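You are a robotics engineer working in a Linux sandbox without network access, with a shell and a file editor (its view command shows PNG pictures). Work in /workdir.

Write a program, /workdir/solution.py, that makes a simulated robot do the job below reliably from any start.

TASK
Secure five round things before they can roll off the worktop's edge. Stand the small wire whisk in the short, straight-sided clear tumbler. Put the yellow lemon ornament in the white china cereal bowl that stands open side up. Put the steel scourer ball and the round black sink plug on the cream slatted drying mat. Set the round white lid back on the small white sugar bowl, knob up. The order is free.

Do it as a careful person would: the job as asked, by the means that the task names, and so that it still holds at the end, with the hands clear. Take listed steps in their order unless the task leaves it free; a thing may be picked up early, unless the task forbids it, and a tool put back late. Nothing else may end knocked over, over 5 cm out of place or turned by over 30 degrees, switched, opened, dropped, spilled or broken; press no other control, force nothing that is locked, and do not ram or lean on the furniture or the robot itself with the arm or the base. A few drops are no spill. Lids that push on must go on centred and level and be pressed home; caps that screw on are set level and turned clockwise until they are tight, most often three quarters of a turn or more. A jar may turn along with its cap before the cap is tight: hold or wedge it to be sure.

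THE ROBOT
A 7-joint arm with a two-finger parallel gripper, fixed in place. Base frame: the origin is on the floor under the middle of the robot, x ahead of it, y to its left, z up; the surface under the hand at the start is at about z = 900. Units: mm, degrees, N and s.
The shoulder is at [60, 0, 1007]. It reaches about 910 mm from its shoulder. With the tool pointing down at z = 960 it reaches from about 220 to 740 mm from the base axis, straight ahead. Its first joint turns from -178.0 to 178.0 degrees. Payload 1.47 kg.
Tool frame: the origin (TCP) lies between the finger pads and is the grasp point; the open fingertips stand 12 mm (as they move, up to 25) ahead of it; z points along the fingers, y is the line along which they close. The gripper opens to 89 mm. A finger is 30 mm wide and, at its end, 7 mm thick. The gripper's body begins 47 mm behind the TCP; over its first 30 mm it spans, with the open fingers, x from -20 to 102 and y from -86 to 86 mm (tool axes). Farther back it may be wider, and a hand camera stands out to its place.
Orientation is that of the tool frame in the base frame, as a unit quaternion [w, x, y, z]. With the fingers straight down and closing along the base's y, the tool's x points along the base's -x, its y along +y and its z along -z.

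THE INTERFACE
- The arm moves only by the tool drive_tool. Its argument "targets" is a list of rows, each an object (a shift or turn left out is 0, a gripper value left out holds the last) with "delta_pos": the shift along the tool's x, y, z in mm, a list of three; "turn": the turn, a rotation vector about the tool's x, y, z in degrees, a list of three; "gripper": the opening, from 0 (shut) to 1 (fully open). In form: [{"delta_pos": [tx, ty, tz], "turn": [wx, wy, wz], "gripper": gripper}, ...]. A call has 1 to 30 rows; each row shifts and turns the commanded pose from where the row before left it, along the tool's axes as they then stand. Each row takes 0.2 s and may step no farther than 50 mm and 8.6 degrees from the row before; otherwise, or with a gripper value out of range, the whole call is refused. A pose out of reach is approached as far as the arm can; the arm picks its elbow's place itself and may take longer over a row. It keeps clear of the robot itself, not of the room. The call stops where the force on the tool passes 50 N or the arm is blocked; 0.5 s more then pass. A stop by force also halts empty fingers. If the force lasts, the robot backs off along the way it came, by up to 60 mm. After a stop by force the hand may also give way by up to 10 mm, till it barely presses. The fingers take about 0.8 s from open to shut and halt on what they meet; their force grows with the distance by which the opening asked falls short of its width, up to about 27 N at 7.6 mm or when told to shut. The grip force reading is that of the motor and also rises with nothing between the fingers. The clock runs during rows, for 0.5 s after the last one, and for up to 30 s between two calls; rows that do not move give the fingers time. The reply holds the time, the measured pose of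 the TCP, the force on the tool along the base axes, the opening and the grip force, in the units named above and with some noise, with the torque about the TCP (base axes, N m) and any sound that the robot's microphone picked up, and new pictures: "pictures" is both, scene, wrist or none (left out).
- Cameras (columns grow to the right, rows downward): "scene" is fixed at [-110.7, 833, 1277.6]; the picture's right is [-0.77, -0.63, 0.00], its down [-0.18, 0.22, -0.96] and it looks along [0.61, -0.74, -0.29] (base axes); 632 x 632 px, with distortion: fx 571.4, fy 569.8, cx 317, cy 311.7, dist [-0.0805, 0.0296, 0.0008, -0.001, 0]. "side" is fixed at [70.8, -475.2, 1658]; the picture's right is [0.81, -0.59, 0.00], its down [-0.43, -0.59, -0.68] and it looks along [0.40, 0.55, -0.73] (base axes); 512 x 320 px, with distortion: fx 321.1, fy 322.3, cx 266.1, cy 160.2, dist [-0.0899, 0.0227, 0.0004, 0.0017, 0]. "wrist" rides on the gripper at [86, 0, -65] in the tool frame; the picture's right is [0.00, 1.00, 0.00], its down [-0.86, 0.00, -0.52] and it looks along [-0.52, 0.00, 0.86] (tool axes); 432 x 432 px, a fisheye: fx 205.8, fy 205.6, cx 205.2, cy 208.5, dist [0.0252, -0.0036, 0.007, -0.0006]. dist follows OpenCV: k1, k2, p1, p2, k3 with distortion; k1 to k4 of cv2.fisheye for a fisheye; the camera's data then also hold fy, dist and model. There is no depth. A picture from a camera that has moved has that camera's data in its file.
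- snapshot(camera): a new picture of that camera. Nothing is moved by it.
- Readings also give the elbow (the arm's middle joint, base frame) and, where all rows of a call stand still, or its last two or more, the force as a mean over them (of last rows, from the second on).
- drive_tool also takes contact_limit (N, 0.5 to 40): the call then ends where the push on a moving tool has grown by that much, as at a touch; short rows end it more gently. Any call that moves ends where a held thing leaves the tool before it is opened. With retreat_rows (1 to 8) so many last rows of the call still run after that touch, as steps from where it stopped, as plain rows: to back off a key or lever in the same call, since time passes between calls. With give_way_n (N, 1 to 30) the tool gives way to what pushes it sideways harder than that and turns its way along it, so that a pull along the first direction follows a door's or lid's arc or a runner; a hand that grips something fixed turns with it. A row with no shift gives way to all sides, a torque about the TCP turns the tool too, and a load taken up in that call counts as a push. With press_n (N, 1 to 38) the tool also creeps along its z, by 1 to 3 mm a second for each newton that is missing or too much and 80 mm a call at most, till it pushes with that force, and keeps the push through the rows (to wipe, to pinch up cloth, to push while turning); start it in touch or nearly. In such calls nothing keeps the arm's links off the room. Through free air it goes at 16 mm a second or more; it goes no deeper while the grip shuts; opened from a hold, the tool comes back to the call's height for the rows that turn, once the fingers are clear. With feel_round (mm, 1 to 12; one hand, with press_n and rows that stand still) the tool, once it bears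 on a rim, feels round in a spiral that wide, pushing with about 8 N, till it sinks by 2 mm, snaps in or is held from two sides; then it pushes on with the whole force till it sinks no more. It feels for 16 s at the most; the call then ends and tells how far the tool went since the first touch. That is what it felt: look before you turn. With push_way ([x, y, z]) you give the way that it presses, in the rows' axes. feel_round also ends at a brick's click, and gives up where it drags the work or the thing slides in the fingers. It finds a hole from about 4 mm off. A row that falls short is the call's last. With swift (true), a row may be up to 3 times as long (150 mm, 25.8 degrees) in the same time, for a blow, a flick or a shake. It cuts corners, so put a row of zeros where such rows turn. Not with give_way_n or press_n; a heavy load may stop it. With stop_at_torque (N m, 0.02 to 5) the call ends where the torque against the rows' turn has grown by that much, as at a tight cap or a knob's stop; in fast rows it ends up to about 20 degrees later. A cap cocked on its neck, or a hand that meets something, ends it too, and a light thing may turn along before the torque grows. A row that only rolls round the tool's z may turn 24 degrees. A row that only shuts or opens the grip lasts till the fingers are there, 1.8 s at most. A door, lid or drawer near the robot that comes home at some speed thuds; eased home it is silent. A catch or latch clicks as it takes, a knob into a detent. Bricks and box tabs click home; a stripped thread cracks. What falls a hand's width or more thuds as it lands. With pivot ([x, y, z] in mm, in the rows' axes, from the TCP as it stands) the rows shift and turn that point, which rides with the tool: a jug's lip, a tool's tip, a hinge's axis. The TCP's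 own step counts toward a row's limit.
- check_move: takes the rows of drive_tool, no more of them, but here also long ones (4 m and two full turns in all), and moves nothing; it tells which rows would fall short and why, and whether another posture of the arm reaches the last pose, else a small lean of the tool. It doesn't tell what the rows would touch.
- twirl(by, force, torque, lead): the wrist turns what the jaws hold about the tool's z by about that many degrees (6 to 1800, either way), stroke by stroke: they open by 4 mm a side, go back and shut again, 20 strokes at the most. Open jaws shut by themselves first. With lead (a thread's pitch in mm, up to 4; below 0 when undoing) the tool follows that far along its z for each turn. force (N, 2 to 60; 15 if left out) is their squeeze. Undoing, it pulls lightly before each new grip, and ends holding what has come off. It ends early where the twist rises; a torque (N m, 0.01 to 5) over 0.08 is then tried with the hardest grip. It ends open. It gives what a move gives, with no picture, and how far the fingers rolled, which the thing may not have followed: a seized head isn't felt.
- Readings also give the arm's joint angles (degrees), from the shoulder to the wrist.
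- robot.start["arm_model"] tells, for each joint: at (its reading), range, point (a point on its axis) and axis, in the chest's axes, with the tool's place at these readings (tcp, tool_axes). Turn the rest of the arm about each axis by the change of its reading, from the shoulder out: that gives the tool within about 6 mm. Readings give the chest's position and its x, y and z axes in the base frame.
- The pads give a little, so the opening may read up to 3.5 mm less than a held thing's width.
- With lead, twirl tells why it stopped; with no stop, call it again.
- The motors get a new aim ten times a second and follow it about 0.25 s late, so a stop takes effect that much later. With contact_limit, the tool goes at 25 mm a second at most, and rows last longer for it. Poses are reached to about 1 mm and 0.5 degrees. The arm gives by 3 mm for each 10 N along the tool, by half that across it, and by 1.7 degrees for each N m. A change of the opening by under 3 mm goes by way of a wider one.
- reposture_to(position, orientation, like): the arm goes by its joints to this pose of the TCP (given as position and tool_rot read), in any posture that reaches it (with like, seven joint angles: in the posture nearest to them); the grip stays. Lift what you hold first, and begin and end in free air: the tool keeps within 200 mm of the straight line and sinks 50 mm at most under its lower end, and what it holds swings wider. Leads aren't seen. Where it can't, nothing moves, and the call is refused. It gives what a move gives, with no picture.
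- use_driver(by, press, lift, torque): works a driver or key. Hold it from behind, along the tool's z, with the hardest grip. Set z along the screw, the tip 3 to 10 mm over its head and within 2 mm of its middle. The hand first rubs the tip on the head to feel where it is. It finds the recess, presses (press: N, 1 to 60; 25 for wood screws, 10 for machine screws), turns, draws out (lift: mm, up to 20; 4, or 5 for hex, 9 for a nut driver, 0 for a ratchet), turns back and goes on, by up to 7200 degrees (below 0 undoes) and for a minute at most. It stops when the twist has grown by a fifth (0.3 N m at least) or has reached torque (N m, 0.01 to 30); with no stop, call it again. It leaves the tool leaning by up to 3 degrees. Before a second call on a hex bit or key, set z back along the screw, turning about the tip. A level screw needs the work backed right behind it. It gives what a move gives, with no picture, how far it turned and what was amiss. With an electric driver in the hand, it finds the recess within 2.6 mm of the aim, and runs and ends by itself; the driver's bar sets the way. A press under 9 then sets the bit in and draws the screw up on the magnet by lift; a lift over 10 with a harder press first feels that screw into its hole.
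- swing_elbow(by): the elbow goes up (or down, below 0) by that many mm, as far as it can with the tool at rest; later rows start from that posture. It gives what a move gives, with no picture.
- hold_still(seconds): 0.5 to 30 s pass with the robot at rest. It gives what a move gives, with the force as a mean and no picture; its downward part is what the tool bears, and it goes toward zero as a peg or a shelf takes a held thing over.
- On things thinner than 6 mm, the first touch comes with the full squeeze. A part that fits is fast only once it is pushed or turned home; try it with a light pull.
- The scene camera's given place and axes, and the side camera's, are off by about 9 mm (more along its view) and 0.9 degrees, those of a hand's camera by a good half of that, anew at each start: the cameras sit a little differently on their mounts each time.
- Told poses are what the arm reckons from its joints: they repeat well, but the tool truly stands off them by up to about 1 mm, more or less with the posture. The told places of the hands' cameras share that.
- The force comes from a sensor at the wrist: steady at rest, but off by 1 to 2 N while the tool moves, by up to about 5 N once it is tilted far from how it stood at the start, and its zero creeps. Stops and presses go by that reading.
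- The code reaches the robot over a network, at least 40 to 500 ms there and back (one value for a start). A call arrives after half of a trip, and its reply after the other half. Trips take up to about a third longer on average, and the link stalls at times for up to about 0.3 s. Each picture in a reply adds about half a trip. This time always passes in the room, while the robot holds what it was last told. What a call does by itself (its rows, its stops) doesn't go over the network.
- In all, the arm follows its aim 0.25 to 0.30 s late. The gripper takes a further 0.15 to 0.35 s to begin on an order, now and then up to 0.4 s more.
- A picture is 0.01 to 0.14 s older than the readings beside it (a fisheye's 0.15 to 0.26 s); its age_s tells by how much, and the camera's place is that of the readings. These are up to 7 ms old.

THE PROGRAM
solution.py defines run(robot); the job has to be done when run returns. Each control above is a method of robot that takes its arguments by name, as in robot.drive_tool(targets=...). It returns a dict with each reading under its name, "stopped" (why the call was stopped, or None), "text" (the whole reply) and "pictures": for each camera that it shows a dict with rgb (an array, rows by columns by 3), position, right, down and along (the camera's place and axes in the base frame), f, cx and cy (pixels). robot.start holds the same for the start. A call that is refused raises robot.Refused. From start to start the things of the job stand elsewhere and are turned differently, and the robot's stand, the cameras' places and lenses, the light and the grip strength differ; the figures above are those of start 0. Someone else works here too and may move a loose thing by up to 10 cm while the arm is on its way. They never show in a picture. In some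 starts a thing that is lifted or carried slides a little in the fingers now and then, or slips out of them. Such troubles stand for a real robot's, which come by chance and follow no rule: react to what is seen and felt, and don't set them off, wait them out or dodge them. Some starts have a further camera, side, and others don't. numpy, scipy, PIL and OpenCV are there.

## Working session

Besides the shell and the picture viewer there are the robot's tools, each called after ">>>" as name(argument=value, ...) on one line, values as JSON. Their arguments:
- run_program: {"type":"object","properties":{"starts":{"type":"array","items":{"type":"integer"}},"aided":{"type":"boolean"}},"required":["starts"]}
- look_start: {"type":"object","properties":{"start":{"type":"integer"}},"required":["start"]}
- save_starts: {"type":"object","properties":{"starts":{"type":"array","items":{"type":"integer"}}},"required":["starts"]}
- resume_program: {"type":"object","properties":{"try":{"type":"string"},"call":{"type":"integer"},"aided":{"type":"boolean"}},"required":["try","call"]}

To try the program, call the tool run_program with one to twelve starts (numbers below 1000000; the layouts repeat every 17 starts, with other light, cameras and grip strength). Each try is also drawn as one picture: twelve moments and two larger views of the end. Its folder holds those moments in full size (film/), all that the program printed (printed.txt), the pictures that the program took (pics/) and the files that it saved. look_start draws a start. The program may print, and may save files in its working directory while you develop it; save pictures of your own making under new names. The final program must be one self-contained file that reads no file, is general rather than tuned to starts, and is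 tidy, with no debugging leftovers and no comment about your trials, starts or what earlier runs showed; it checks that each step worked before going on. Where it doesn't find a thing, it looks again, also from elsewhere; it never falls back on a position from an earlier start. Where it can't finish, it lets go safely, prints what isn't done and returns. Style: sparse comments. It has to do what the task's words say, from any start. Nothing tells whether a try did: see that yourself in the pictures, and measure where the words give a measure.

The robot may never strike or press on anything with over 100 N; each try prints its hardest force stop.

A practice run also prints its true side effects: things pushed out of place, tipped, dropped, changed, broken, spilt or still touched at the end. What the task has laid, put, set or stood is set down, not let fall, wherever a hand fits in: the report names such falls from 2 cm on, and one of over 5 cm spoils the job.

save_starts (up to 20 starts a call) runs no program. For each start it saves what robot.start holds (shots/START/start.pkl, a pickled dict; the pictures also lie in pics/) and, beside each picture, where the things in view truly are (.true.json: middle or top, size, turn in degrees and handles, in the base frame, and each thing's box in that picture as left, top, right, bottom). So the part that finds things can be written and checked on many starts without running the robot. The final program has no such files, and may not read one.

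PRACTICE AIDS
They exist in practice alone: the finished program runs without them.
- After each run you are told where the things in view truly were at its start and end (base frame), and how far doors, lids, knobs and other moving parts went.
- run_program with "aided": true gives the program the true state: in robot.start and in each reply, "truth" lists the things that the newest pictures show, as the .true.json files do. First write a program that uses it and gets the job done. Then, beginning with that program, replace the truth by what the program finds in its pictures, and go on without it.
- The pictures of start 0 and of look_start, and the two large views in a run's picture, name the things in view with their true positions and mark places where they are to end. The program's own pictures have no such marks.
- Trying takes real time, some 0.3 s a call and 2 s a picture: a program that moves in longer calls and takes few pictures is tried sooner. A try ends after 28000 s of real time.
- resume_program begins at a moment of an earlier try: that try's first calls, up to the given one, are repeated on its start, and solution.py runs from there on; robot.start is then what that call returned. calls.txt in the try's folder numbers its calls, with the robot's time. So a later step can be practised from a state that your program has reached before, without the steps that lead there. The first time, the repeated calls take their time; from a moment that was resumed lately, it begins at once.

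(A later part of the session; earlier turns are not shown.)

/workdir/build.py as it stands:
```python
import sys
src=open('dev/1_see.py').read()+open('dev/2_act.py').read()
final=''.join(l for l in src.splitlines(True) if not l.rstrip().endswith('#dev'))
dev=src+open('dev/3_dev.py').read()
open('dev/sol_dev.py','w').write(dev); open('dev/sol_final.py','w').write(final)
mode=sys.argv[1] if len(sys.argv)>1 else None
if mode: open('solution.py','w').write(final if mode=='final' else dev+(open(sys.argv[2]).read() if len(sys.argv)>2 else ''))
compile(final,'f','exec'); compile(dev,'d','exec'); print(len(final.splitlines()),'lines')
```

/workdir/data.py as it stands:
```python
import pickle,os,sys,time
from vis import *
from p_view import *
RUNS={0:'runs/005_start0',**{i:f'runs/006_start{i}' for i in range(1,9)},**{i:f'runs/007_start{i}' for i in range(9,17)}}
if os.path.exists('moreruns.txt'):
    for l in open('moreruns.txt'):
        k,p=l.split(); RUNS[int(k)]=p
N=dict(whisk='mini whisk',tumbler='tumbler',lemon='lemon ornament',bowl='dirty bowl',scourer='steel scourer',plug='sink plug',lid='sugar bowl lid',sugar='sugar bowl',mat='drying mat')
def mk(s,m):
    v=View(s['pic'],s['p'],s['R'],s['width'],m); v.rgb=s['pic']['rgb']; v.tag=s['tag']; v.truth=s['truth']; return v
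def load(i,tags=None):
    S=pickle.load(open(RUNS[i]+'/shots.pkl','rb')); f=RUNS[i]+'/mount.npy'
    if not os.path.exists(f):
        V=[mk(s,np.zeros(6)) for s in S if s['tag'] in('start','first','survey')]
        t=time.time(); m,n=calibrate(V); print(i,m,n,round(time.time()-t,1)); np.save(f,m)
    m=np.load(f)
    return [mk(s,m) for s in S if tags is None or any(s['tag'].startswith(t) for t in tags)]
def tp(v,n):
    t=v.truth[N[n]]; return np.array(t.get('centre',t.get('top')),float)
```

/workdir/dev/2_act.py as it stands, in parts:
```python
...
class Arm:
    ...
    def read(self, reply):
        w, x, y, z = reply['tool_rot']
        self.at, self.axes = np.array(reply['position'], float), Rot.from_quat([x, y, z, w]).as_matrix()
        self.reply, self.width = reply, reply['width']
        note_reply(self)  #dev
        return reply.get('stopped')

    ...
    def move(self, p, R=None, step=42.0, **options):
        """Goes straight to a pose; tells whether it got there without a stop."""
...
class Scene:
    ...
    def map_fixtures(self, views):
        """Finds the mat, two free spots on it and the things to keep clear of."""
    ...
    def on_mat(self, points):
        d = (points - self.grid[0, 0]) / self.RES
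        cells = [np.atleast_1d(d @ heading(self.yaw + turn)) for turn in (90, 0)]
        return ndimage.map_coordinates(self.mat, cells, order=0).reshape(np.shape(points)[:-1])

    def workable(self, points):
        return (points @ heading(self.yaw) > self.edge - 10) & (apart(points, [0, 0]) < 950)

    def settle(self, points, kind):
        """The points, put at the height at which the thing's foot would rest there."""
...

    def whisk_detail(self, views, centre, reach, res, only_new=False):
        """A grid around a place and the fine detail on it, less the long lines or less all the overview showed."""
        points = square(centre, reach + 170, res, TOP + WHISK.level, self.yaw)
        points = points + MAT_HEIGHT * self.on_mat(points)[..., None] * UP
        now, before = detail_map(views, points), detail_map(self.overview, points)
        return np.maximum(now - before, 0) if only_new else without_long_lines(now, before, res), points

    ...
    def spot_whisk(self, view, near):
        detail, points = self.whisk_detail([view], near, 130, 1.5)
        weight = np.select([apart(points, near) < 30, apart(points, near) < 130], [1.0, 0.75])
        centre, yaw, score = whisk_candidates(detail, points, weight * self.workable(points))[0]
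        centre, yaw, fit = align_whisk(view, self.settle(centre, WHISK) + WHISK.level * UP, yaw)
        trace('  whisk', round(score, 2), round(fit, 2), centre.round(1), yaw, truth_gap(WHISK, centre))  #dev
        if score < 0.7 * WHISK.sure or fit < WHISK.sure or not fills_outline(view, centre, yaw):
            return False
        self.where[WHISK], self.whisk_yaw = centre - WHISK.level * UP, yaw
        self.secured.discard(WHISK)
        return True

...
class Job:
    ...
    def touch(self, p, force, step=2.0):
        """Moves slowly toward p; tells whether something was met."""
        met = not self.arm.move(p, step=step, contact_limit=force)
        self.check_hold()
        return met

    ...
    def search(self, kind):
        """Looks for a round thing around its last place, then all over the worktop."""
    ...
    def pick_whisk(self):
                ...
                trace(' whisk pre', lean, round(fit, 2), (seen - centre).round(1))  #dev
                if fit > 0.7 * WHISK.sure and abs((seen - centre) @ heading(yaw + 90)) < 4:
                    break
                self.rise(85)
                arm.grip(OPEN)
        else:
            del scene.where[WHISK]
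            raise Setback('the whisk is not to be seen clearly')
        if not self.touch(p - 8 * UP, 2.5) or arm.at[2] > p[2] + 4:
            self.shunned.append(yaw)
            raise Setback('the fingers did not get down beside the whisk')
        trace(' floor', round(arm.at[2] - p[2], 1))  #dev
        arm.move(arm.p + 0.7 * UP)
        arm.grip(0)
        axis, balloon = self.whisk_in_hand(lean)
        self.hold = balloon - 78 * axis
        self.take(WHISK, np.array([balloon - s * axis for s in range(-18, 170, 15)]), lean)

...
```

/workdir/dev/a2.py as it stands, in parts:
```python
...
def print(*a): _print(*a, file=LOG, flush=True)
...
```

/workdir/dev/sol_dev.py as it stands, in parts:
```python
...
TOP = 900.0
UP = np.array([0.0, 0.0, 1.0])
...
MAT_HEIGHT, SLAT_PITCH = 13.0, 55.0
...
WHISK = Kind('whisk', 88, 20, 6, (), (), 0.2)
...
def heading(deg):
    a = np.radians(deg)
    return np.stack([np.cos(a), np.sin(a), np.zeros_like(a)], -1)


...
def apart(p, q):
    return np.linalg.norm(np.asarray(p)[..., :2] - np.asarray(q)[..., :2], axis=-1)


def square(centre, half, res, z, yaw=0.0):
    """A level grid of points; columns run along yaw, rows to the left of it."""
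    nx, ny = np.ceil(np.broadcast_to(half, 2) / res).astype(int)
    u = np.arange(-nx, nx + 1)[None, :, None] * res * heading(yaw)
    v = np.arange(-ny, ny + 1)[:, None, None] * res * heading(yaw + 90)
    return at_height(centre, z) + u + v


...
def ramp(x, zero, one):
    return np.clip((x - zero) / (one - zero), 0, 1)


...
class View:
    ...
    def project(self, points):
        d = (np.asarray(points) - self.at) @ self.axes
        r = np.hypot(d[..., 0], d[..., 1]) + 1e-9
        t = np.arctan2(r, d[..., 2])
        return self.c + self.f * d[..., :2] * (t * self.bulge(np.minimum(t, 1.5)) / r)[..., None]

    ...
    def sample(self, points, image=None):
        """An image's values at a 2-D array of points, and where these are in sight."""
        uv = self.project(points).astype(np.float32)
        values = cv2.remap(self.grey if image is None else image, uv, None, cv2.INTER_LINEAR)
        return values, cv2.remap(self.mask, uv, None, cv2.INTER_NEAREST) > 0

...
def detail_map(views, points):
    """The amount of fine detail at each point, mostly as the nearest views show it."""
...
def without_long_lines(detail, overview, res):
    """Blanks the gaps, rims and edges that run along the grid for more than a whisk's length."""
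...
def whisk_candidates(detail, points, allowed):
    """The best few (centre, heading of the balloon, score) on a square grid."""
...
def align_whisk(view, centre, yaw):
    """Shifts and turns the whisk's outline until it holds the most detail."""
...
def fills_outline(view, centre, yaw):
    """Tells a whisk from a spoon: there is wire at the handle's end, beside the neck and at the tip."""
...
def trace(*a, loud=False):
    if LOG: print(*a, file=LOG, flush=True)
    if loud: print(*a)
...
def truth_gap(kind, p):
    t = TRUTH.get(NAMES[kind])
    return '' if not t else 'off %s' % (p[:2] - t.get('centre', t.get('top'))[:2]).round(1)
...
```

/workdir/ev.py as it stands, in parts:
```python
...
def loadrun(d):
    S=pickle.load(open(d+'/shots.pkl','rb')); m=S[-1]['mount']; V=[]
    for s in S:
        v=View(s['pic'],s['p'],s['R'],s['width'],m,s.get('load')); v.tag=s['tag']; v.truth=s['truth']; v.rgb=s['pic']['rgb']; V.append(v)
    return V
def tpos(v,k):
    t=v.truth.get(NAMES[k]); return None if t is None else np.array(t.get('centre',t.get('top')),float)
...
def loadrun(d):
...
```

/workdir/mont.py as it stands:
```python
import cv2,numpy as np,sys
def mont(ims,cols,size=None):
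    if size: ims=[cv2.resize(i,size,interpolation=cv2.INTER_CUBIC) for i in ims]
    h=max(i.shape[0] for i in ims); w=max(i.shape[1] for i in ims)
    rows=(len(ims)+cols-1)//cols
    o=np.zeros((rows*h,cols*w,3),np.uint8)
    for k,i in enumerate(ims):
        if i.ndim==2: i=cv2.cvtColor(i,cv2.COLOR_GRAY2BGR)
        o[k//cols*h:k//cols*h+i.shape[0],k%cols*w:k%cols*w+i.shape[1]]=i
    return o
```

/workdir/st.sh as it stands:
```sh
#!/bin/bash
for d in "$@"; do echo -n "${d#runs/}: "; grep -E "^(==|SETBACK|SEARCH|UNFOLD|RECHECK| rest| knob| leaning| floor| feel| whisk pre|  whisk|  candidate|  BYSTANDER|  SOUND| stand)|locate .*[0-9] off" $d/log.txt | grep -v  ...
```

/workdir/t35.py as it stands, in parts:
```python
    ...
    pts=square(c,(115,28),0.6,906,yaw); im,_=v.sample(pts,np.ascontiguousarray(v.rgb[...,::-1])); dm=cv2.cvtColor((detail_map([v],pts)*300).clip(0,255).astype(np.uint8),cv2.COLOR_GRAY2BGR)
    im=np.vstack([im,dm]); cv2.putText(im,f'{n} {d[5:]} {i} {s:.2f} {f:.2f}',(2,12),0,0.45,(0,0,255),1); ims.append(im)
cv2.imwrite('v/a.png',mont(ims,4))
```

>>> run_program(starts=[41,44,46,47,48,49,50,52], aided=true)

```text
start 41: the program ran to its end; ended at 167 s after 69 calls; force stops 0; side effects: none; picture: runs/013_start41/film.png
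truly, at the start (base frame, mm): mini whisk middle [477.0, 207.0, 908.0], turned -87.0 degrees; tumbler middle [508.0, -100.0, 946.0], turned -139.0 degrees; lemon ornament middle [421.0, 91.0, 923.0], turned -38.0 degrees; dirty bowl top [698.0, -98.0, 908.0], turned -176.0 degrees; steel scourer middle [361.0, -43.0, 917.0], turned -2.0 degrees; drying mat top [590.0, 350.0, 914.0], turned -90.0 degrees; sink plug middle [354.0, -227.0, 916.0], turned -144.0 degrees; sugar bowl lid middle [409.0, -383.0, 918.0], turned -72.0 degrees; sugar bowl middle [546.0, -215.0, 932.0], turned -91.0 degrees
truly, at the end (base frame, mm): mini whisk middle [488.0, -85.0, 982.0], turned -92.0 degrees; tumbler middle [508.0, -100.0, 946.0], turned -139.0 degrees; lemon ornament middle [420.0, 91.0, 923.0], turned -39.0 degrees; dirty bowl top [698.0, -98.0, 908.0], turned -176.0 degrees; steel scourer middle [361.0, -43.0, 917.0], turned -2.0 degrees; drying mat top [590.0, 350.0, 914.0], turned -90.0 degrees; sink plug middle [354.0, -227.0, 916.0], turned -144.0 degrees; sugar bowl lid middle [409.0, -383.0, 918.0], turned -72.0 degrees; sugar bowl middle [546.0, -215.0, 932.0], turned -91.0 degrees; cereal bowl middle [698.0, -98.0, 934.0], turned -176.0 degrees; bottle cap middle [780.0, 76.0, 1096.0], turned -90.0 degrees; drink bottle middle [780.0, 76.0, 1002.0], turned -90.0 degrees
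truly, parts that move: mat slat turns from 0 (shut) to 178 (open) degrees: 1.6 at the start, 1.6 to 1.6 on the way, 1.6 at the end; mat slat turns from 0 (shut) to 178 (open) degrees: 1.6 at the start, 1.6 to 1.6 on the way, 1.6 at the end; mat slat turns from 0 (shut) to 178 (open) degrees: 0.1 at the start, 0.1 to 0.1 on the way, 0.1 at the end; mat slat turns from 0 (shut) to 178 (open) degrees: -0.1 at the start, -0.1 to -0.1 on the way, -0.1 at the end; pull spout slides from 0 (shut) to 5 (open) mm: -0 at the start, -0 to -0 on the way, -0 at the end; spray bottle trigger turns from 0 (shut) to 20 (open) degrees: -0 at the start, -0 to -0 on the way, -0 at the end; mat slat turns from 0 (shut) to 178 (open) degrees: -0.1 at the start, -0.1 to -0.1 on the way, -0.1 at the end
SETBACK the whisk slipped out

start 44: the program ran to its end; ended at 253 s after 93 calls; force stops 0; side effects: none; picture: runs/013_start44/film.png
truly, at the start (base frame, mm): mini whisk middle [191.0, 555.0, 908.0], turned -42.0 degrees; tumbler middle [374.0, 432.0, 946.0], turned -37.0 degrees; lemon ornament middle [338.0, 533.0, 923.0], turned -132.0 degrees; dirty bowl top [653.0, 502.0, 908.0], turned -22.0 degrees; steel scourer middle [279.0, 282.0, 917.0], turned 62.0 degrees; drying mat top [169.0, 735.0, 914.0], turned -45.0 degrees; sink plug middle [521.0, 63.0, 916.0], turned 106.0 degrees; sugar bowl lid middle [589.0, 188.0, 918.0], turned 44.0 degrees; sugar bowl middle [487.0, 326.0, 932.0], turned -124.0 degrees
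truly, at the end (base frame, mm): mini whisk middle [350.0, 439.0, 982.0], turned -19.0 degrees; tumbler middle [374.0, 432.0, 946.0], turned -37.0 degrees; lemon ornament middle [338.0, 533.0, 923.0], turned -132.0 degrees; dirty bowl top [653.0, 502.0, 908.0], turned -22.0 degrees; steel scourer middle [279.0, 282.0, 917.0], turned 62.0 degrees; drying mat top [169.0, 735.0, 914.0], turned -45.0 degrees; sink plug middle [521.0, 63.0, 916.0], turned 106.0 degrees; sugar bowl lid middle [589.0, 188.0, 918.0], turned 44.0 degrees; sugar bowl middle [487.0, 326.0, 932.0], turned -124.0 degrees; bottle cap middle [498.0, 676.0, 1096.0], turned -45.0 degrees; drink bottle middle [498.0, 676.0, 1002.0], turned -45.0 degrees; chopping board middle [319.0, 765.0, 977.0], turned -45.0 degrees; cereal bowl middle [653.0, 502.0, 934.0], turned -22.0 degrees
truly, parts that move: mat slat turns from 0 (shut) to 178 (open) degrees: 1.6 at the start, 1.6 to 1.6 on the way, 1.6 at the end; mat slat turns from 0 (shut) to 178 (open) degrees: 1.6 at the start, 1.6 to 1.6 on the way, 1.6 at the end; mat slat turns from 0 (shut) to 178 (open) degrees: 0.1 at the start, 0.1 to 0.1 on the way, 0.1 at the end; pull spout slides from 0 (shut) to 5 (open) mm: -0 at the start, -0 to -0 on the way, -0 at the end; mat slat turns from 0 (shut) to 178 (open) degrees: 0.1 at the start, 0.1 to 0.1 on the way, 0.1 at the end; mat slat turns from 0 (shut) to 178 (open) degrees: -0.1 at the start, -0.1 to -0.1 on the way, -0.1 at the end
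SETBACK the whisk slipped out

start 46: the program ran to its end; ended at 261 s after 114 calls; force stops 0; side effects: none; picture: runs/013_start46/film.png
truly, at the start (base frame, mm): mini whisk middle [297.0, 449.0, 908.0], turned -42.0 degrees; tumbler middle [489.0, 381.0, 946.0], turned -156.0 degrees; lemon ornament middle [384.0, 227.0, 923.0], turned 144.0 degrees; dirty bowl top [721.0, 405.0, 908.0], turned 53.0 degrees; steel scourer middle [580.0, 193.0, 917.0], turned -27.0 degrees; drying mat top [276.0, 629.0, 914.0], turned -45.0 degrees; sink plug middle [671.0, 99.0, 916.0], turned 35.0 degrees; sugar bowl lid middle [472.0, 88.0, 918.0], turned -172.0 degrees; sugar bowl middle [723.0, -24.0, 932.0], turned -27.0 degrees
truly, at the end (base frame, mm): mini whisk middle [475.0, 401.0, 982.0], turned -107.0 degrees; tumbler middle [489.0, 381.0, 946.0], turned -156.0 degrees; lemon ornament middle [384.0, 227.0, 923.0], turned 144.0 degrees; dirty bowl top [721.0, 405.0, 908.0], turned 53.0 degrees; steel scourer middle [580.0, 193.0, 917.0], turned -27.0 degrees; drying mat top [276.0, 629.0, 914.0], turned -45.0 degrees; sink plug middle [671.0, 99.0, 916.0], turned 35.0 degrees; sugar bowl lid middle [472.0, 88.0, 918.0], turned -172.0 degrees; sugar bowl middle [723.0, -24.0, 932.0], turned -27.0 degrees; bottle cap middle [604.0, 570.0, 1096.0], turned -45.0 degrees; drink bottle middle [604.0, 570.0, 1002.0], turned -45.0 degrees; chopping board middle [425.0, 659.0, 977.0], turned -45.0 degrees; cereal bowl middle [721.0, 405.0, 934.0], turned 53.0 degrees; bowl middle [390.0, 693.0, 949.0], turned -45.0 degrees; mat slat middle [185.0, 573.0, 907.0], turned to 1.6 degrees (shut 0.0, open 178.0); mat slat middle [224.0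, 612.0, 908.0], turned to 0.0 degrees (shut 0.0, open 178.0)
truly, parts that move: mat slat turns from 0 (shut) to 178 (open) degrees: 1.6 at the start, 1.6 to 1.6 on the way, 1.6 at the end; mat slat turns from 0 (shut) to 178 (open) degrees: 1.6 at the start, 1.6 to 1.6 on the way, 1.6 at the end; mat slat turns from 0 (shut) to 178 (open) degrees: 0.1 at the start, 0 to 0.1 on the way, 0 at the end; mat slat turns from 0 (shut) to 178 (open) degrees: -0.1 at the start, -0.1 to -0.1 on the way, -0.1 at the end; pull spout slides from 0 (shut) to 5 (open) mm: -0 at the start, -0 to -0 on the way, -0 at the end; start button slides from 0 (shut) to 2 (open) mm: -0 at the start, -0 to -0 on the way, -0 at the end; power button slides from 0 (shut) to 2 (open) mm: -0 at the start, -0 to -0 on the way, -0 at the end; mat slat turns from 0 (shut) to 178 (open) degrees: 0.1 at the start, 0 to 0.1 on the way, 0 at the end
SETBACK the whisk slipped out
SETBACK the fingers did not get down beside the whisk

start 47: the program ran to its end; ended at 337 s after 129 calls; force stops 0; side effects: mini whisk was dropped, not set down; picture: runs/013_start47/film.png
truly, at the start (base frame, mm): mini whisk middle [332.0, 484.0, 908.0], turned -42.0 degrees; tumbler middle [449.0, 412.0, 946.0], turned 67.0 degrees; lemon ornament middle [370.0, 291.0, 923.0], turned 51.0 degrees; dirty bowl top [760.0, 397.0, 908.0], turned -121.0 degrees; steel scourer middle [571.0, 269.0, 917.0], turned 24.0 degrees; drying mat top [311.0, 665.0, 914.0], turned -45.0 degrees; sink plug middle [461.0, 143.0, 916.0], turned -21.0 degrees; sugar bowl lid middle [728.0, -76.0, 918.0], turned 28.0 degrees; sugar bowl middle [627.0, 103.0, 932.0], turned -47.0 degrees
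truly, at the end (base frame, mm): mini whisk middle [240.0, 440.0, 913.0], turned 96.0 degrees; tumbler middle [449.0, 412.0, 946.0], turned 67.0 degrees; lemon ornament middle [370.0, 291.0, 923.0], turned 51.0 degrees; dirty bowl top [760.0, 397.0, 908.0], turned -121.0 degrees; steel scourer middle [571.0, 269.0, 917.0], turned 24.0 degrees; drying mat top [311.0, 665.0, 914.0], turned -45.0 degrees; sink plug middle [461.0, 143.0, 916.0], turned -21.0 degrees; sugar bowl lid middle [728.0, -76.0, 918.0], turned 28.0 degrees; sugar bowl middle [627.0, 103.0, 932.0], turned -47.0 degrees; tulip glass middle [228.0, 697.0, 980.0], turned -45.0 degrees; mat slat middle [182.0, 570.0, 907.0], turned to 1.6 degrees (shut 0.0, open 178.0); mat slat middle [221.0, 609.0, 907.0], turned to 1.6 degrees (shut 0.0, open 178.0); mat slat middle [260.0, 647.0, 908.0], turned to 0.1 degrees (shut 0.0, open 178.0); stone drying mat middle [299.0, 686.0, 908.0], turned -45.0 degrees; mat slat middle [337.0, 725.0, 908.0], turned to -0.1 degrees (shut 0.0, open 178.0); chopping board middle [461.0, 695.0, 977.0], turned -45.0 degrees
truly, parts that move: mat slat turns from 0 (shut) to 178 (open) degrees: 1.6 at the start, 1.6 to 1.6 on the way, 1.6 at the end; mat slat turns from 0 (shut) to 178 (open) degrees: 1.6 at the start, 1.6 to 1.6 on the way, 1.6 at the end; mat slat turns from 0 (shut) to 178 (open) degrees: 0.1 at the start, 0.1 to 0.1 on the way, 0.1 at the end; pull spout slides from 0 (shut) to 5 (open) mm: -0 at the start, -0 to -0 on the way, -0 at the end; mat slat turns from 0 (shut) to 178 (open) degrees: 0.1 at the start, 0.1 to 0.1 on the way, 0.1 at the end; mat slat turns from 0 (shut) to 178 (open) degrees: -0.1 at the start, -0.1 to -0.1 on the way, -0.1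 at the end
SETBACK the whisk slipped out
Not done: the whisk is not secured, as the whisk was not found.

start 48: the program ran to its end; ended at 231 s after 106 calls; force stops 0; side effects: none; picture: runs/013_start48/film.png
truly, at the start (base frame, mm): mini whisk middle [261.0, 484.0, 908.0], turned -42.0 degrees; tumbler middle [433.0, 372.0, 946.0], turned 62.0 degrees; lemon ornament middle [276.0, 283.0, 923.0], turned 48.0 degrees; dirty bowl top [688.0, 458.0, 908.0], turned -164.0 degrees; steel scourer middle [505.0, 296.0, 917.0], turned -52.0 degrees; drying mat top [240.0, 665.0, 914.0], turned -45.0 degrees; sink plug middle [491.0, 45.0, 916.0], turned -53.0 degrees; sugar bowl lid middle [668.0, -63.0, 918.0], turned -20.0 degrees; sugar bowl middle [587.0, 123.0, 932.0], turned -15.0 degrees
truly, at the end (base frame, mm): mini whisk middle [412.0, 386.0, 983.0], turned 147.0 degrees; tumbler middle [433.0, 372.0, 946.0], turned 62.0 degrees; lemon ornament middle [275.0, 282.0, 923.0], turned 48.0 degrees; dirty bowl top [688.0, 458.0, 908.0], turned -164.0 degrees; steel scourer middle [505.0, 296.0, 917.0], turned -52.0 degrees; drying mat top [240.0, 665.0, 914.0], turned -45.0 degrees; sink plug middle [491.0, 45.0, 916.0], turned -53.0 degrees; sugar bowl lid middle [668.0, -63.0, 918.0], turned -20.0 degrees; sugar bowl middle [587.0, 123.0, 932.0], turned -15.0 degrees; bottle cap middle [568.0, 606.0, 1096.0], turned -45.0 degrees; drink bottle middle [568.0, 606.0, 1002.0], turned -45.0 degrees; chopping board middle [390.0, 695.0, 977.0], turned -45.0 degrees; cereal bowl middle [688.0, 458.0, 934.0], turned -164.0 degrees; mat slat middle [150.0, 609.0, 907.0], turned to 1.6 degrees (shut 0.0, open 178.0); mat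 slat middle [111.0, 570.0, 907.0], turned to 1.6 degrees (shut 0.0, open 178.0); mat slat middle [189.0, 648.0, 908.0], turned to 0.1 degrees (shut 0.0, open 178.0)
truly, parts that move: mat slat turns from 0 (shut) to 178 (open) degrees: 1.6 at the start, 1.6 to 1.6 on the way, 1.6 at the end; mat slat turns from 0 (shut) to 178 (open) degrees: 1.6 at the start, 1.6 to 1.6 on the way, 1.6 at the end; mat slat turns from 0 (shut) to 178 (open) degrees: 0.1 at the start, 0.1 to 0.1 on the way, 0.1 at the end; mat slat turns from 0 (shut) to 178 (open) degrees: -0.1 at the start, -0.1 to -0.1 on the way, -0.1 at the end; pull spout slides from 0 (shut) to 5 (open) mm: -0 at the start, -0 to -0 on the way, -0 at the end; mat slat turns from 0 (shut) to 178 (open) degrees: 0.1 at the start, 0.1 to 0.1 on the way, 0.1 at the end
SETBACK the whisk slipped out

start 49: the program ran to its end; ended at 362 s after 136 calls; force stops 0; side effects: none; picture: runs/013_start49/film.png
truly, at the start (base frame, mm): mini whisk middle [477.0, 207.0, 908.0], turned -87.0 degrees; tumbler middle [596.0, -9.0, 946.0], turned -90.0 degrees; lemon ornament middle [418.0, 74.0, 923.0], turned 157.0 degrees; dirty bowl top [764.0, -130.0, 908.0], turned -20.0 degrees; steel scourer middle [490.0, -51.0, 917.0], turned 83.0 degrees; drying mat top [590.0, 350.0, 914.0], turned -90.0 degrees; sink plug middle [377.0, -65.0, 916.0], turned 121.0 degrees; sugar bowl lid middle [355.0, -362.0, 918.0], turned -85.0 degrees; sugar bowl middle [510.0, -230.0, 932.0], turned -90.0 degrees; bottle cap middle [780.0, 76.0, 1096.0], turned -90.0 degrees
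truly, at the end (base frame, mm): mini whisk middle [311.0, 230.0, 907.0], turned -124.0 degrees; tumbler middle [596.0, -9.0, 946.0], turned -90.0 degrees; lemon ornament middle [418.0, 74.0, 923.0], turned 157.0 degrees; dirty bowl top [764.0, -130.0, 908.0], turned -20.0 degrees; steel scourer middle [490.0, -51.0, 917.0], turned 83.0 degrees; drying mat top [590.0, 350.0, 914.0], turned -90.0 degrees; sink plug middle [377.0, -65.0, 916.0], turned 121.0 degrees; sugar bowl lid middle [355.0, -362.0, 918.0], turned -85.0 degrees; sugar bowl middle [510.0, -230.0, 932.0], turned -90.0 degrees; mug middle [620.0, -585.0, 947.0], turned -150.0 degrees; side plate middle [670.0, -415.0, 910.0], turned -90.0 degrees; mug middle [630.0, -710.0, 947.0], turned 160.0 degrees; teaspoon middle [790.0, -640.0, 907.0], turned -20.0 degrees; fork middle [850.0, -300.0, 911.0], turned 10.0 degrees
truly, parts that move: mat slat turns from 0 (shut) to 178 (open) degrees: 1.6 at the start, 1.6 to 1.6 on the way, 1.6 at the end; mat slat turns from 0 (shut) to 178 (open) degrees: 1.6 at the start, 1.6 to 1.6 on the way, 1.6 at the end; mat slat turns from 0 (shut) to 178 (open) degrees: 0.1 at the start, 0.1 to 0.1 on the way, 0.1 at the end; mat slat turns from 0 (shut) to 178 (open) degrees: -0.1 at the start, -0.1 to -0.1 on the way, -0.1 at the end; pull spout slides from 0 (shut) to 5 (open) mm: -0 at the start, -0 to -0 on the way, -0 at the end; spray bottle trigger turns from 0 (shut) to 20 (open) degrees: -0 at the start, -0 to -0 on the way, -0 at the end; mat slat turns from 0 (shut) to 178 (open) degrees: -0.1 at the start, -0.1 to -0.1 on the way, -0.1 at the end
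SETBACK the whisk slipped out
SETBACK the whisk is not to be seen clearly
Not done: the whisk is not secured, as the whisk was not found.

start 50: the program ran to its end; ended at 307 s after 131 calls; force stops 0; side effects: mini whisk was dropped, not set down; picture: runs/013_start50/film.png
truly, at the start (base frame, mm): mini whisk middle [261.0, 555.0, 908.0], turned -42.0 degrees; tumbler middle [386.0, 547.0, 946.0], turned -130.0 degrees; lemon ornament middle [508.0, 358.0, 923.0], turned 45.0 degrees; dirty bowl top [652.0, 464.0, 908.0], turned 12.0 degrees; steel scourer middle [375.0, 304.0, 917.0], turned -45.0 degrees; drying mat top [240.0, 735.0, 914.0], turned -45.0 degrees; sink plug middle [438.0, 226.0, 916.0], turned -45.0 degrees; sugar bowl lid middle [600.0, 17.0, 918.0], turned -53.0 degrees; sugar bowl middle [634.0, 223.0, 932.0], turned -142.0 degrees
truly, at the end (base frame, mm): mini whisk middle [181.0, 499.0, 910.0], turned 97.0 degrees; tumbler middle [386.0, 547.0, 946.0], turned -130.0 degrees; lemon ornament middle [508.0, 358.0, 923.0], turned 45.0 degrees; dirty bowl top [652.0, 464.0, 908.0], turned 12.0 degrees; steel scourer middle [375.0, 304.0, 917.0], turned -45.0 degrees; drying mat top [240.0, 735.0, 914.0], turned -45.0 degrees; sink plug middle [438.0, 226.0, 916.0], turned -45.0 degrees; sugar bowl lid middle [600.0, 17.0, 918.0], turned -53.0 degrees; sugar bowl middle [634.0, 223.0, 932.0], turned -142.0 degrees; mat slat middle [111.0, 640.0, 907.0], turned to 1.6 degrees (shut 0.0, open 178.0); mat slat middle [150.0, 679.0, 907.0], turned to 1.6 degrees (shut 0.0, open 178.0); tulip glass middle [157.0, 767.0, 980.0], turned -45.0 degrees; mat slat middle [189.0, 718.0, 908.0], turned to 0.1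 degrees (shut 0.0, open 178.0); stone drying mat middle [228.0, 757.0, 908.0], turned -45.0 degrees; chopping board middle [390.0, 765.0, 977.0], turned -45.0 degrees; mat slat middle [266.0, 796.0, 908.0], turned to -0.1 degrees (shut 0.0, open 178.0)
truly, parts that move: mat slat turns from 0 (shut) to 178 (open) degrees: 1.6 at the start, 1.6 to 1.6 on the way, 1.6 at the end; mat slat turns from 0 (shut) to 178 (open) degrees: 1.6 at the start, 1.6 to 1.6 on the way, 1.6 at the end; mat slat turns from 0 (shut) to 178 (open) degrees: 0.1 at the start, 0.1 to 0.1 on the way, 0.1 at the end; pull spout slides from 0 (shut) to 5 (open) mm: -0 at the start, -0 to -0 on the way, -0 at the end; mat slat turns from 0 (shut) to 178 (open) degrees: -0.1 at the start, -0.1 to -0.1 on the way, -0.1 at the end; start button slides from 0 (shut) to 2 (open) mm: -0 at the start, -0 to -0 on the way, -0 at the end; power button slides from 0 (shut) to 2 (open) mm: -0 at the start, -0 to -0 on the way, -0 at the end
SETBACK the whisk slipped out
SETBACK the fingers did not get down beside the whisk
SETBACK the fingers did not get down beside the whisk
SETBACK the fingers did not get down beside the whisk
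SETBACK the fingers did not get down beside the whisk
SETBACK the fingers did not get down beside the whisk
SETBACK the fingers did not get down beside the whisk
SETBACK the fingers did not get down beside the whisk
Not done: the whisk is not secured, as the fingers did not get down beside the whisk.

start 52: the program ran to its end; ended at 238 s after 94 calls; force stops 0; side effects: none; picture: runs/013_start52/film.png
truly, at the start (base frame, mm): mini whisk middle [297.0, 520.0, 908.0], turned -42.0 degrees; tumbler middle [667.0, 308.0, 946.0], turned 150.0 degrees; lemon ornament middle [281.0, 341.0, 923.0], turned -64.0 degrees; dirty bowl top [688.0, 514.0, 908.0], turned -56.0 degrees; steel scourer middle [386.0, 231.0, 917.0], turned -54.0 degrees; drying mat top [275.0, 700.0, 914.0], turned -45.0 degrees; sink plug middle [510.0, 328.0, 916.0], turned 13.0 degrees; sugar bowl lid middle [473.0, 135.0, 918.0], turned -85.0 degrees; sugar bowl middle [672.0, 37.0, 932.0], turned 163.0 degrees
truly, at the end (base frame, mm): mini whisk middle [682.0, 328.0, 982.0], turned 143.0 degrees; tumbler middle [667.0, 308.0, 946.0], turned 150.0 degrees; lemon ornament middle [281.0, 341.0, 923.0], turned -64.0 degrees; dirty bowl top [688.0, 514.0, 908.0], turned -56.0 degrees; steel scourer middle [386.0, 231.0, 917.0], turned -54.0 degrees; drying mat top [275.0, 700.0, 914.0], turned -45.0 degrees; sink plug middle [510.0, 328.0, 916.0], turned 13.0 degrees; sugar bowl lid middle [473.0, 135.0, 918.0], turned -85.0 degrees; sugar bowl middle [672.0, 37.0, 932.0], turned 163.0 degrees; cereal bowl middle [688.0, 514.0, 934.0], turned -56.0 degrees; bottle cap middle [604.0, 641.0, 1096.0], turned -45.0 degrees; drink bottle middle [604.0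, 641.0, 1002.0], turned -45.0 degrees; side plate middle [873.0, 216.0, 910.0], turned -45.0 degrees; washing-up liquid middle [848.0, 608.0, 1012.0], turned -55.0 degrees
truly, parts that move: mat slat turns from 0 (shut) to 178 (open) degrees: 1.6 at the start, 1.6 to 1.6 on the way, 1.6 at the end; mat slat turns from 0 (shut) to 178 (open) degrees: 1.6 at the start, 1.6 to 1.6 on the way, 1.6 at the end; mat slat turns from 0 (shut) to 178 (open) degrees: 0.1 at the start, 0.1 to 0.1 on the way, 0.1 at the end; mat slat turns from 0 (shut) to 178 (open) degrees: 1.6 at the start, 1.6 to 1.6 on the way, 1.6 at the end; mat slat turns from 0 (shut) to 178 (open) degrees: -0.1 at the start, -0.1 to -0.1 on the way, -0.1 at the end; spray bottle trigger turns from 0 (shut) to 20 (open) degrees: -0 at the start, -0 to -0 on the way, -0 at the end
SETBACK the whisk slipped out
```

```bash
cd /workdir && N=45 ./st.sh runs/013_start4[679] runs/013_start50 | cut -c1-1500; grep -h DROPPED runs/013_*/log.txt | cut -c1-190
cat > t41.py <<'E'
from ev import *
ims=[]
for d in sys.argv[1:]:
    V=loadrun(d); c=tpos(V[-1],WHISK)
    idx=[i for i,v in enumerate(V) if i>12 and apart(tpos(v,WHISK),c)<6 and v.sample(c[None,None])[1].all()]
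    idx.sort(key=lambda i:np.linalg.norm(V[i].at-c))
    for i in idx[:1]+idx[len(idx)//3:][:1]:
        im=np.ascontiguousarray(V[i].rgb[...,::-1]); u=V[i].project(c).astype(int); cv2.circle(im,tuple(u),4,(0,0,255),1); cv2.putText(im,f'{d[5:]} {i}',(2,425),0,0.5,(0,0,255),1); ims.append(im)
cv2.imwrite('v/a.png',mont(ims,3))
E
python t41.py runs/013_start47 runs/013_start49 runs/013_start50
```

```text
013_start46: =whisk|SEARCH whisk|c False [(0.22, ([286., 438.]), 'off [-11.3 -10.6]'), (0.13, ([-38., 7|w 0.34 0.43|w 0.36 0.42|pre 35 0.38|floor 1.2|stand roll -92|SETBACK the whisk slipped out|=whisk|leaning -0.06|leaning -0.04|SEARCH whisk|w 0.06 0.13|w 0.06 0.17|c True [(0.11, ([293., 403.]), 'off [3.7 0.1]'), (0.03, ([421., 368.])|w 0.25 0.32|w 0.23 0.31|pre 35 0.35|SETBACK the fingers did not get down beside the whisk|=whisk|w 0.23 0.3|pre 35 0.4|floor 1.2|stand roll -92|r 6.4|leaning 0.71|
013_start47: =whisk|SEARCH whisk|c False [(0.17, ([334., 486.]), 'off [1.8 2.5]'), (0.11, ([-119.,  849|w 0.31 0.39|w 0.31 0.38|pre 35 0.32|floor 1.0|stand roll -92|SETBACK the whisk slipped out|=whisk|leaning -0.02|leaning -0.02|SEARCH whisk|w 0.08 0.18|w 0.07 0.17|c True [(0.12, ([243., 438.]), 'off [ 3.2 -1.6]'), (0.01, ([349., 414.|w 0.1 0.24|w 0.14 0.28|w 0.09 0.18|w 0.06 0.2|c False [(0.1, ([-48., 704.]), 'off [-288.1  264.3]'), (0.08, ([157., |w 0.07 0.15|w 0.14 0.16|w 0.13 0.22|w 0.1 0.29|w 0.12 0.2|w 0.09 0.18|w 0.09 0.29|w 0.08 0.26|
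013_start49: =whisk|SEARCH whisk|c False [(0.19, ([478., 208.]), 'off [1. 1.]'), (0.12, ([396., 624.]),|w 0.32 0.4|w 0.3 0.39|pre 35 0.33|floor 1.4|stand roll -77|SETBACK the whisk slipped out|=whisk|SEARCH whisk|w 0.05 0.3|w 0.07 0.3|c True [(0.04, ([322., 226.]), 'off [11. -4.]'), (0.02, ([ 304., -696.|w 0.06 0.31|w 0.08 0.21|c False [(0.11, ([394., 622.]), 'off [ 83. 392.]'), (0.09, ([516., 286|w 0.16 0.2|w 0.08 0.18|w 0.13 0.29|w 0.2 0.31|w 0.13 0.19|w 0.18 0.25|w 0.09 0.24|w 0.17 0.29|w 0.11 0.28|w 0.18 0.3|w 0.2 0.31|w 0.12 0.31|w 0.17 0.29|SETBACK the whisk is not to be seen clearly|=whisk|SEARCH whisk|w 0.08 0.19|w 0.1 0.16|w 0.07 0.13|w 0.08 0.1|
013_start50: =whisk|SEARCH whisk|c False [(0.17, ([259., 553.]), 'off [-2.2 -2. ]'), (0.11, ([-127.,  8|w 0.32 0.39|w 0.34 0.39|pre 35 0.32|floor 1.1|stand roll -122|SETBACK the whisk slipped out|=whisk|SEARCH whisk|w 0.07 0.3|w 0.07 0.31|c True [(0.12, ([177., 496.]), 'off [-4.2 -2.6]'), (0.02, ([293., 561.|w 0.21 0.31|w 0.18 0.31|pre 35 0.35|SETBACK the fingers did not get down beside the whisk|=whisk|w 0.18 0.3|pre 35 0.44|SETBACK the fingers did not get down beside the whisk|=whisk|w 0.19 0.31|pre 35 0.44|SETBACK the fingers did not get down beside the whisk|=whisk|w 0.17 0.3|pre 35 0.35|SETBACK the fingers did not get down beside the whisk|=whisk|w 0.2 0.3|pre 35 0.44|SETBACK the fingers did not get down beside the whisk|=whisk|w 0.21 0.3|pre 35 0.44|SETBACK the fingers did not get down beside the whisk|=whisk|w 0.2 0.33|pre 35 0.35|SETBACK the fingers did not get down beside the whisk|
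DROPPED whisk 5 14 [462.0, 59.9, 1148.5] {'name': 'mini whisk', 'centre': [446.0, 172.0, 913.0], 'size': [19.0, 176.0, 19.0], 'yaw': -154.0, 'tilt': 43, 'foot_top_z': [895.0, 931.0]}
DROPPED whisk 7 16 [271.0, 476.6, 1149.1] {'name': 'mini whisk', 'centre': [115.0, 458.0, 911.0], 'size': [19.0, 176.0, 19.0], 'yaw': -115.0, 'tilt': 90, 'foot_top_z': [901.0, 921.0]}
DROPPED whisk 13 18 [440.7, 399.1, 1147.9] {'name': 'mini whisk', 'centre': [289.0, 403.0, 918.0], 'size': [19.0, 176.0, 19.0], 'yaw': -99.0, 'tilt': 23, 'foot_top_z': [895.0, 940.0]}
DROPPED whisk 13 18 [412.1, 429.6, 1147.8] {'name': 'mini whisk', 'centre': [240.0, 440.0, 913.0], 'size': [19.0, 176.0, 19.0], 'yaw': 96.0, 'tilt': 93, 'foot_top_z': [900.0, 926.0]}
DROPPED whisk 10 17 [361.4, 403.2, 1147.3] {'name': 'mini whisk', 'centre': [218.0, 342.0, 907.0], 'size': [19.0, 176.0, 19.0], 'yaw': -13.0, 'tilt': 90, 'foot_top_z': [894.0, 920.0]}
DROPPED whisk 1 17 [463.0, 170.3, 1147.5] {'name': 'mini whisk', 'centre': [311.0, 230.0, 907.0], 'size': [19.0, 176.0, 19.0], 'yaw': -124.0, 'tilt': 9, 'foot_top_z': [885.0, 930.0]}
DROPPED whisk 1 19 [254.6, 529.7, 1148.2] {'name': 'mini whisk', 'centre': [181.0, 499.0, 910.0], 'size': [19.0, 176.0, 19.0], 'yaw': 97.0, 'tilt': 135, 'foot_top_z': [896.0, 925.0]}
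DROPPED whisk 4 23 [373.2, 443.9, 1148.7] {'name': 'mini whisk', 'centre': [236.0, 382.0, 906.0], 'size': [19.0, 176.0, 19.0], 'yaw': -87.0, 'tilt': 3, 'foot_top_z': [892.0, 920.0]}
```

View /workdir/v/a.png

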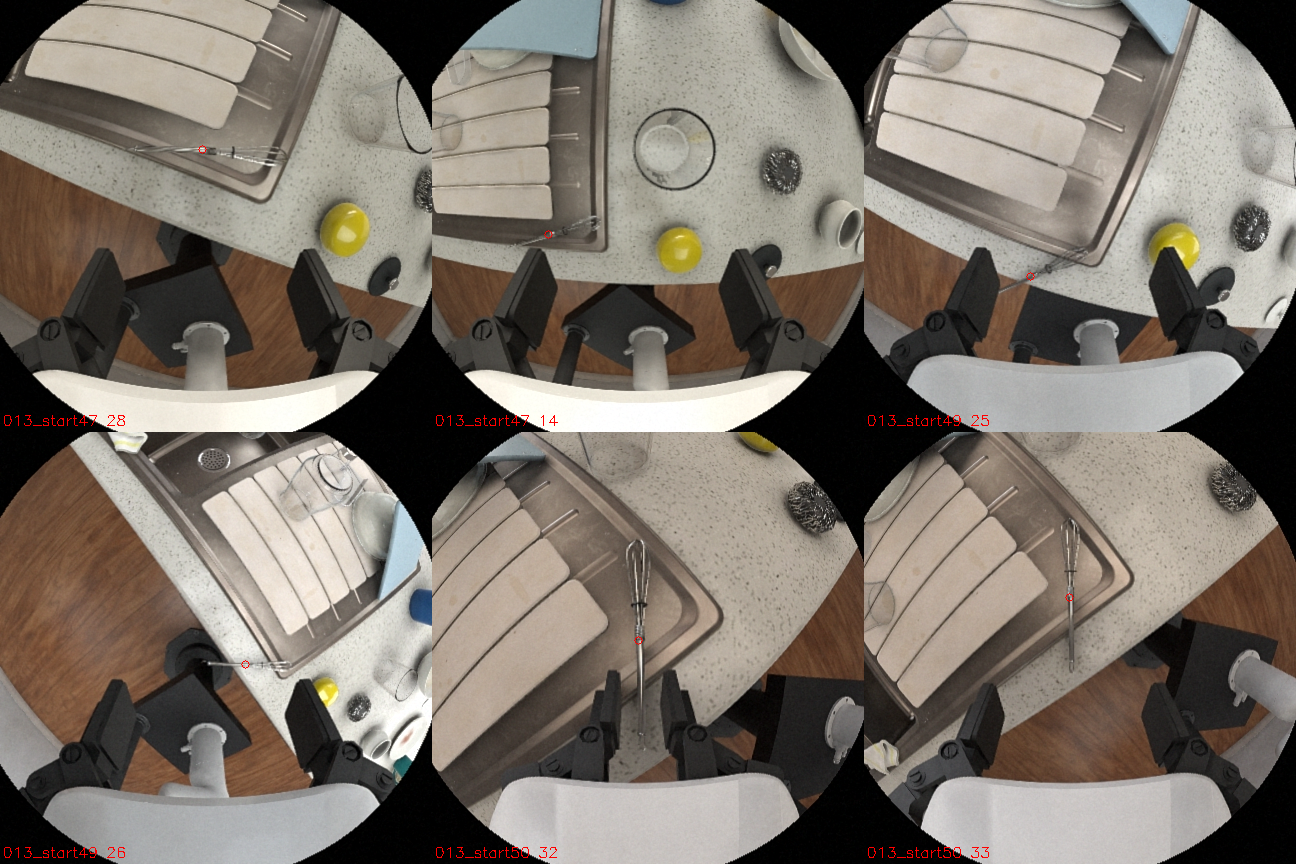

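```bash
cd /workdir && cat > t42.py <<'E'
from ev import *
for d in sorted(glob.glob('runs/013*')):
    V=loadrun(d); sc=Scene(V[1:10]); sc.map_fixtures(V[1:10])
    # whisk positions after the drop
    import re
    m=[l for l in open(d+'/log.txt') if 'DROPPED' in l][0]; c=np.array(eval(re.search(r"'centre': (\[.*?\])",m)[1]))
    idx=[i for i,v in enumerate(V) if i>12 and apart(tpos(v,WHISK),c)<4 and v.at[2]<1160 and apart(v.at,c)<120][:5]
    out=[]
    for i in idx:
        v=V[i]; r=[]
        for mode in (0,1,2):
            detail,points=sc.whisk_detail([v],c,130,1.5,mode>0)
            if mode==2:
                now,before=detail_map([v],points),detail_map(sc.overview,points); lev=np.median(before[before>0])
                detail=np.maximum(now-np.maximum(before-lev,0),0).astype(np.float32)
            w=np.select([apart(points,c)<30,apart(points,c)<130],[1,.75])
            ce,yaw,s=whisk_candidates(detail,points,w*(apart(points,[0,0])<950))[0]
            ce,yaw,f=align_whisk(v,sc.settle(ce,WHISK)+6*UP,yaw)
            r.append('%.2f %.2f %d e%d y%d'%(s,f,fills_outline(v,ce,yaw),apart(ce,c),yaw))
        print(d[5:],i,' | '.join(r))
E
python t42.py
```

```text
013_start41 13 0.20 0.30 1 e4 y293 | 0.15 0.30 1 e4 y293 | 0.22 0.30 1 e4 y293
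013_start41 14 0.26 0.34 1 e3 y293 | 0.19 0.34 1 e3 y293 | 0.28 0.34 1 e3 y293
013_start41 15 0.31 0.40 1 e2 y294 | 0.22 0.40 1 e2 y294 | 0.35 0.40 1 e2 y294
013_start44 24 0.22 0.29 1 e1 y61 | 0.08 0.27 1 e3 y61 | 0.18 0.29 1 e1 y61
013_start44 25 0.19 0.27 1 e3 y61 | 0.10 0.28 1 e2 y61 | 0.19 0.27 1 e2 y61
013_start44 26 0.21 0.28 1 e1 y62 | 0.08 0.28 1 e1 y62 | 0.21 0.28 1 e1 y62
013_start46 28 0.24 0.32 1 e3 y348 | 0.21 0.32 1 e3 y349 | 0.33 0.32 1 e3 y348
013_start46 29 0.22 0.31 1 e3 y348 | 0.18 0.31 1 e3 y348 | 0.30 0.31 1 e3 y348
013_start46 30 0.23 0.36 1 e1 y349 | 0.18 0.36 1 e1 y349 | 0.31 0.36 1 e1 y349
013_start46 31 0.23 0.29 1 e3 y348 | 0.20 0.29 1 e3 y348 | 0.31 0.29 1 e3 y348
013_start46 32 0.29 0.40 1 e1 y347 | 0.22 0.40 1 e1 y347 | 0.38 0.40 1 e1 y347
013_start47 28 0.11 0.24 1 e6 y334 | 0.15 0.24 1 e6 y334 | 0.22 0.24 1 e6 y334
013_start47 29 0.14 0.28 1 e8 y334 | 0.18 0.28 1 e8 y334 | 0.24 0.28 1 e8 y334
013_start48 28 0.26 0.27 1 e0 y346 | 0.23 0.27 1 e0 y346 | 0.28 0.27 1 e0 y346
013_start48 29 0.20 0.25 1 e2 y346 | 0.16 0.25 1 e2 y346 | 0.20 0.25 1 e2 y346
013_start48 30 0.25 0.28 1 e0 y347 | 0.23 0.29 1 e0 y347 | 0.26 0.29 1 e0 y347
013_start50 14 0.11 0.20 1 e3 y368 | 0.09 0.20 1 e3 y367 | 0.14 0.27 0 e89 y313
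013_start50 24 0.20 0.31 1 e2 y367 | 0.17 0.31 1 e2 y367 | 0.26 0.31 1 e2 y367
013_start50 25 0.17 0.31 1 e1 y367 | 0.18 0.31 1 e1 y367 | 0.29 0.31 1 e1 y367
013_start50 26 0.20 0.34 1 e1 y368 | 0.17 0.34 1 e1 y368 | 0.28 0.34 1 e1 y368
013_start50 27 0.18 0.30 1 e1 y368 | 0.12 0.30 1 e1 y367 | 0.19 0.30 1 e1 y367
013_start52 24 0.18 0.27 1 e2 y362 | 0.16 0.27 1 e2 y362 | 0.21 0.27 1 e2 y362
013_start52 25 0.16 0.27 1 e0 y362 | 0.15 0.27 1 e0 y362 | 0.20 0.27 1 e0 y362
013_start52 26 0.16 0.30 1 e0 y362 | 0.15 0.30 1 e0 y362 | 0.23 0.31 1 e0 y362
```

```bash
cd /workdir && grep -B3 "did not get down" runs/013_start50/log.txt runs/013_start46/log.txt | grep " go " | grep stopped | sed -E 's/ J .*\]//' | cut -c1-200
```

```text
runs/013_start50/log.txt- go 191.3 [136.1 493.1 921.4] err [ 0.3  0.  14.9] 0.1 F [-0.2, 0.2, 0.9] w 26.4 0.0 stopped in row 12: the force on the tool changed by as much as was asked; the commanded po
runs/013_start50/log.txt- go 209.3 [136.7 493.  921.4] err [ 0.1  0.3 14.7] 0.1 F [0.0, 0.2, 1.1] w 11.5 0.1 stopped in row 11: the force on the tool changed by as much as was asked; the commanded pos
runs/013_start50/log.txt- go 227.9 [136.1 492.9 921.4] err [ 0.  -0.  14.7] 0.1 F [-0.6, 0.0, 1.2] w 15.6 0.1 stopped in row 12: the force on the tool changed by as much as was asked; the commanded po
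runs/013_start50/log.txt- go 246.4 [137.1 493.2 921.4] err [ 0.2  0.2 14.8] 0.2 F [-0.3, 0.0, 1.2] w 25.6 0.0 stopped in row 11: the force on the tool changed by as much as was asked; the commanded po
runs/013_start50/log.txt- go 265.1 [136.4 492.9 921.4] err [ 0.1 -0.2 14.7] 0.1 F [-0.3, 0.0, 1.5] w 12.0 0.0 stopped in row 12: the force on the tool changed by as much as was asked; the commanded po
runs/013_start50/log.txt- go 283.9 [136.2 492.  921.4] err [-0.4  0.2 14.8] 0.2 F [-0.1, -0.2, 0.8] w 16.1 0.0 stopped in row 12: the force on the tool changed by as much as was asked; the commanded p
runs/013_start50/log.txt- go 302.2 [136.7 492.9 921.4] err [ 0.4  0.2 14.6] 0.3 F [0.1, -0.2, 1.1] w 25.9 0.0 stopped in row 11: the force on the tool changed by as much as was asked; the commanded po
runs/013_start46/log.txt- go 209.2 [242.8 413.4 921.4] err [ 0.3 -0.3 13.5] 0.1 F [-0.3, 0.2, 0.3] w 26.4 0.1 stopped in row 12: the force on the tool changed by as much as was asked; the commanded po
```

```bash
cd /workdir && python - <<'E'
p='dev/2_act.py'; s=open(p).read()
def rep(a,b):
    global s
    assert s.count(a)==1,(s.count(a),a); s=s.replace(a,b)
a=s.index('    def whisk_detail('); b=s.index("        centre, yaw, fit = align_whisk(view, self.settle(centre")
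s=s[:a]+'''    def whisk_details(self, views, centre, reach, res):
        """A grid around a place, its fine detail without the long lines, and its detail that is new."""
        points = square(centre, reach + 170, res, TOP + WHISK.level, self.yaw)
        points = points + MAT_HEIGHT * self.on_mat(points)[..., None] * UP
        now, before = detail_map(views, points), detail_map(self.overview, points)
        old = np.maximum(before - np.median(before[before > 0]), 0)
        return points, without_long_lines(now, before, res), np.maximum(now - old, 0)

    def whisk_places(self, views, only_new=False):
        """The likeliest places of the whisk on the whole worktop."""
        centre = (self.edge + 250) * heading(self.yaw)
        points, detail, new = self.whisk_details(views, centre, 760, self.RES)
        weight = 1 - 0.6 * ramp(points @ heading(self.yaw) - self.edge, 320, 420)
        weight *= self.workable(points) * (apart(points, centre) < 760)
        found = whisk_candidates(new if only_new else detail, points, weight)
        trace('  candidates', only_new, [(round(score, 2), truth_gap(WHISK, place)) for place, _, score in found])  #dev
        return [place for place, _, score in found if score > 0.25 * WHISK.sure]

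    def spot_whisk(self, view, near):
        points, *details = self.whisk_details([view], near, 130, 1.5)
        weight = np.select([apart(points, near) < 30, apart(points, near) < 130], [1.0, 0.75]) * self.workable(points)
        centre, yaw, score = max((whisk_candidates(detail, points, weight)[0] for detail in details),
                                 key=lambda found: found[2])
'''+s[b:]
rep('''        if not self.touch(p - 8 * UP, 2.5) or arm.at[2] > p[2] + 4:
''','''        met = self.touch(p - 8 * UP, 2.5)
        if arm.at[2] > p[2] + (9 if self.shunned else 4):
''')
rep("arm.move(arm.p + 0.7 * UP)","arm.move((arm.p if met else p) + 0.7 * UP)")
open(p,'w').write(s)
E
python build.py dev dev/tail_whisk.py
cat > t43.py <<'E'
from ev import *
for d in sorted(glob.glob('runs/013*')):
    V=loadrun(d); sc=Scene(V[1:10]); sc.map_fixtures(V[1:10])
    idx=[i for i,v in enumerate(V) if i>12 and 'sweep' not in v.tag and v.at[2]>1200 and any(np.linalg.norm(v.tcp-o.tcp)<3 for o in V[1:10])][:9]
    if len(idx)<9: continue
    A=[V[i] for i in idx]; c=tpos(A[-1],WHISK)
    centre=(sc.edge+250)*heading(sc.yaw); points,det,new=sc.whisk_details(A,centre,760,2.0)
    w=(1-0.6*ramp(points@heading(sc.yaw)-sc.edge,320,420))*sc.workable(points)*(apart(points,centre)<760)
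    full=np.maximum(detail_map(A,points)-detail_map(sc.overview,points),0)
    print(d[5:],[[(round(s,2),int(apart(p,c))) for p,_,s in whisk_candidates(m,points,w)[:3]] for m in (new,full)])
E
python t43.py
```

```text
1241 lines
013_start44 [[(0.13, 137), (0.09, 493), (0.08, 292)], [(0.1, 11), (0.02, 111), (0.02, 90)]]
013_start46 [[(0.16, 3), (0.08, 630), (0.07, 134)], [(0.11, 3), (0.03, 137), (0.03, 626)]]
013_start47 [[(0.12, 3), (0.08, 546), (0.08, 91)], [(0.12, 3), (0.01, 112), (0.01, 456)]]
013_start48 [[(0.14, 6), (0.06, 611), (0.04, 282)], [(0.13, 6), (0.02, 561), (0.01, 106)]]
013_start49 [[(0.07, 224), (0.06, 136), (0.05, 534)], [(0.04, 11), (0.02, 926), (0.02, 409)]]
013_start50 [[(0.16, 4), (0.09, 491), (0.06, 129)], [(0.12, 4), (0.02, 128), (0.01, 464)]]
013_start52 [[(0.12, 4), (0.07, 628), (0.05, 572)], [(0.11, 4), (0.02, 94), (0.02, 573)]]
```

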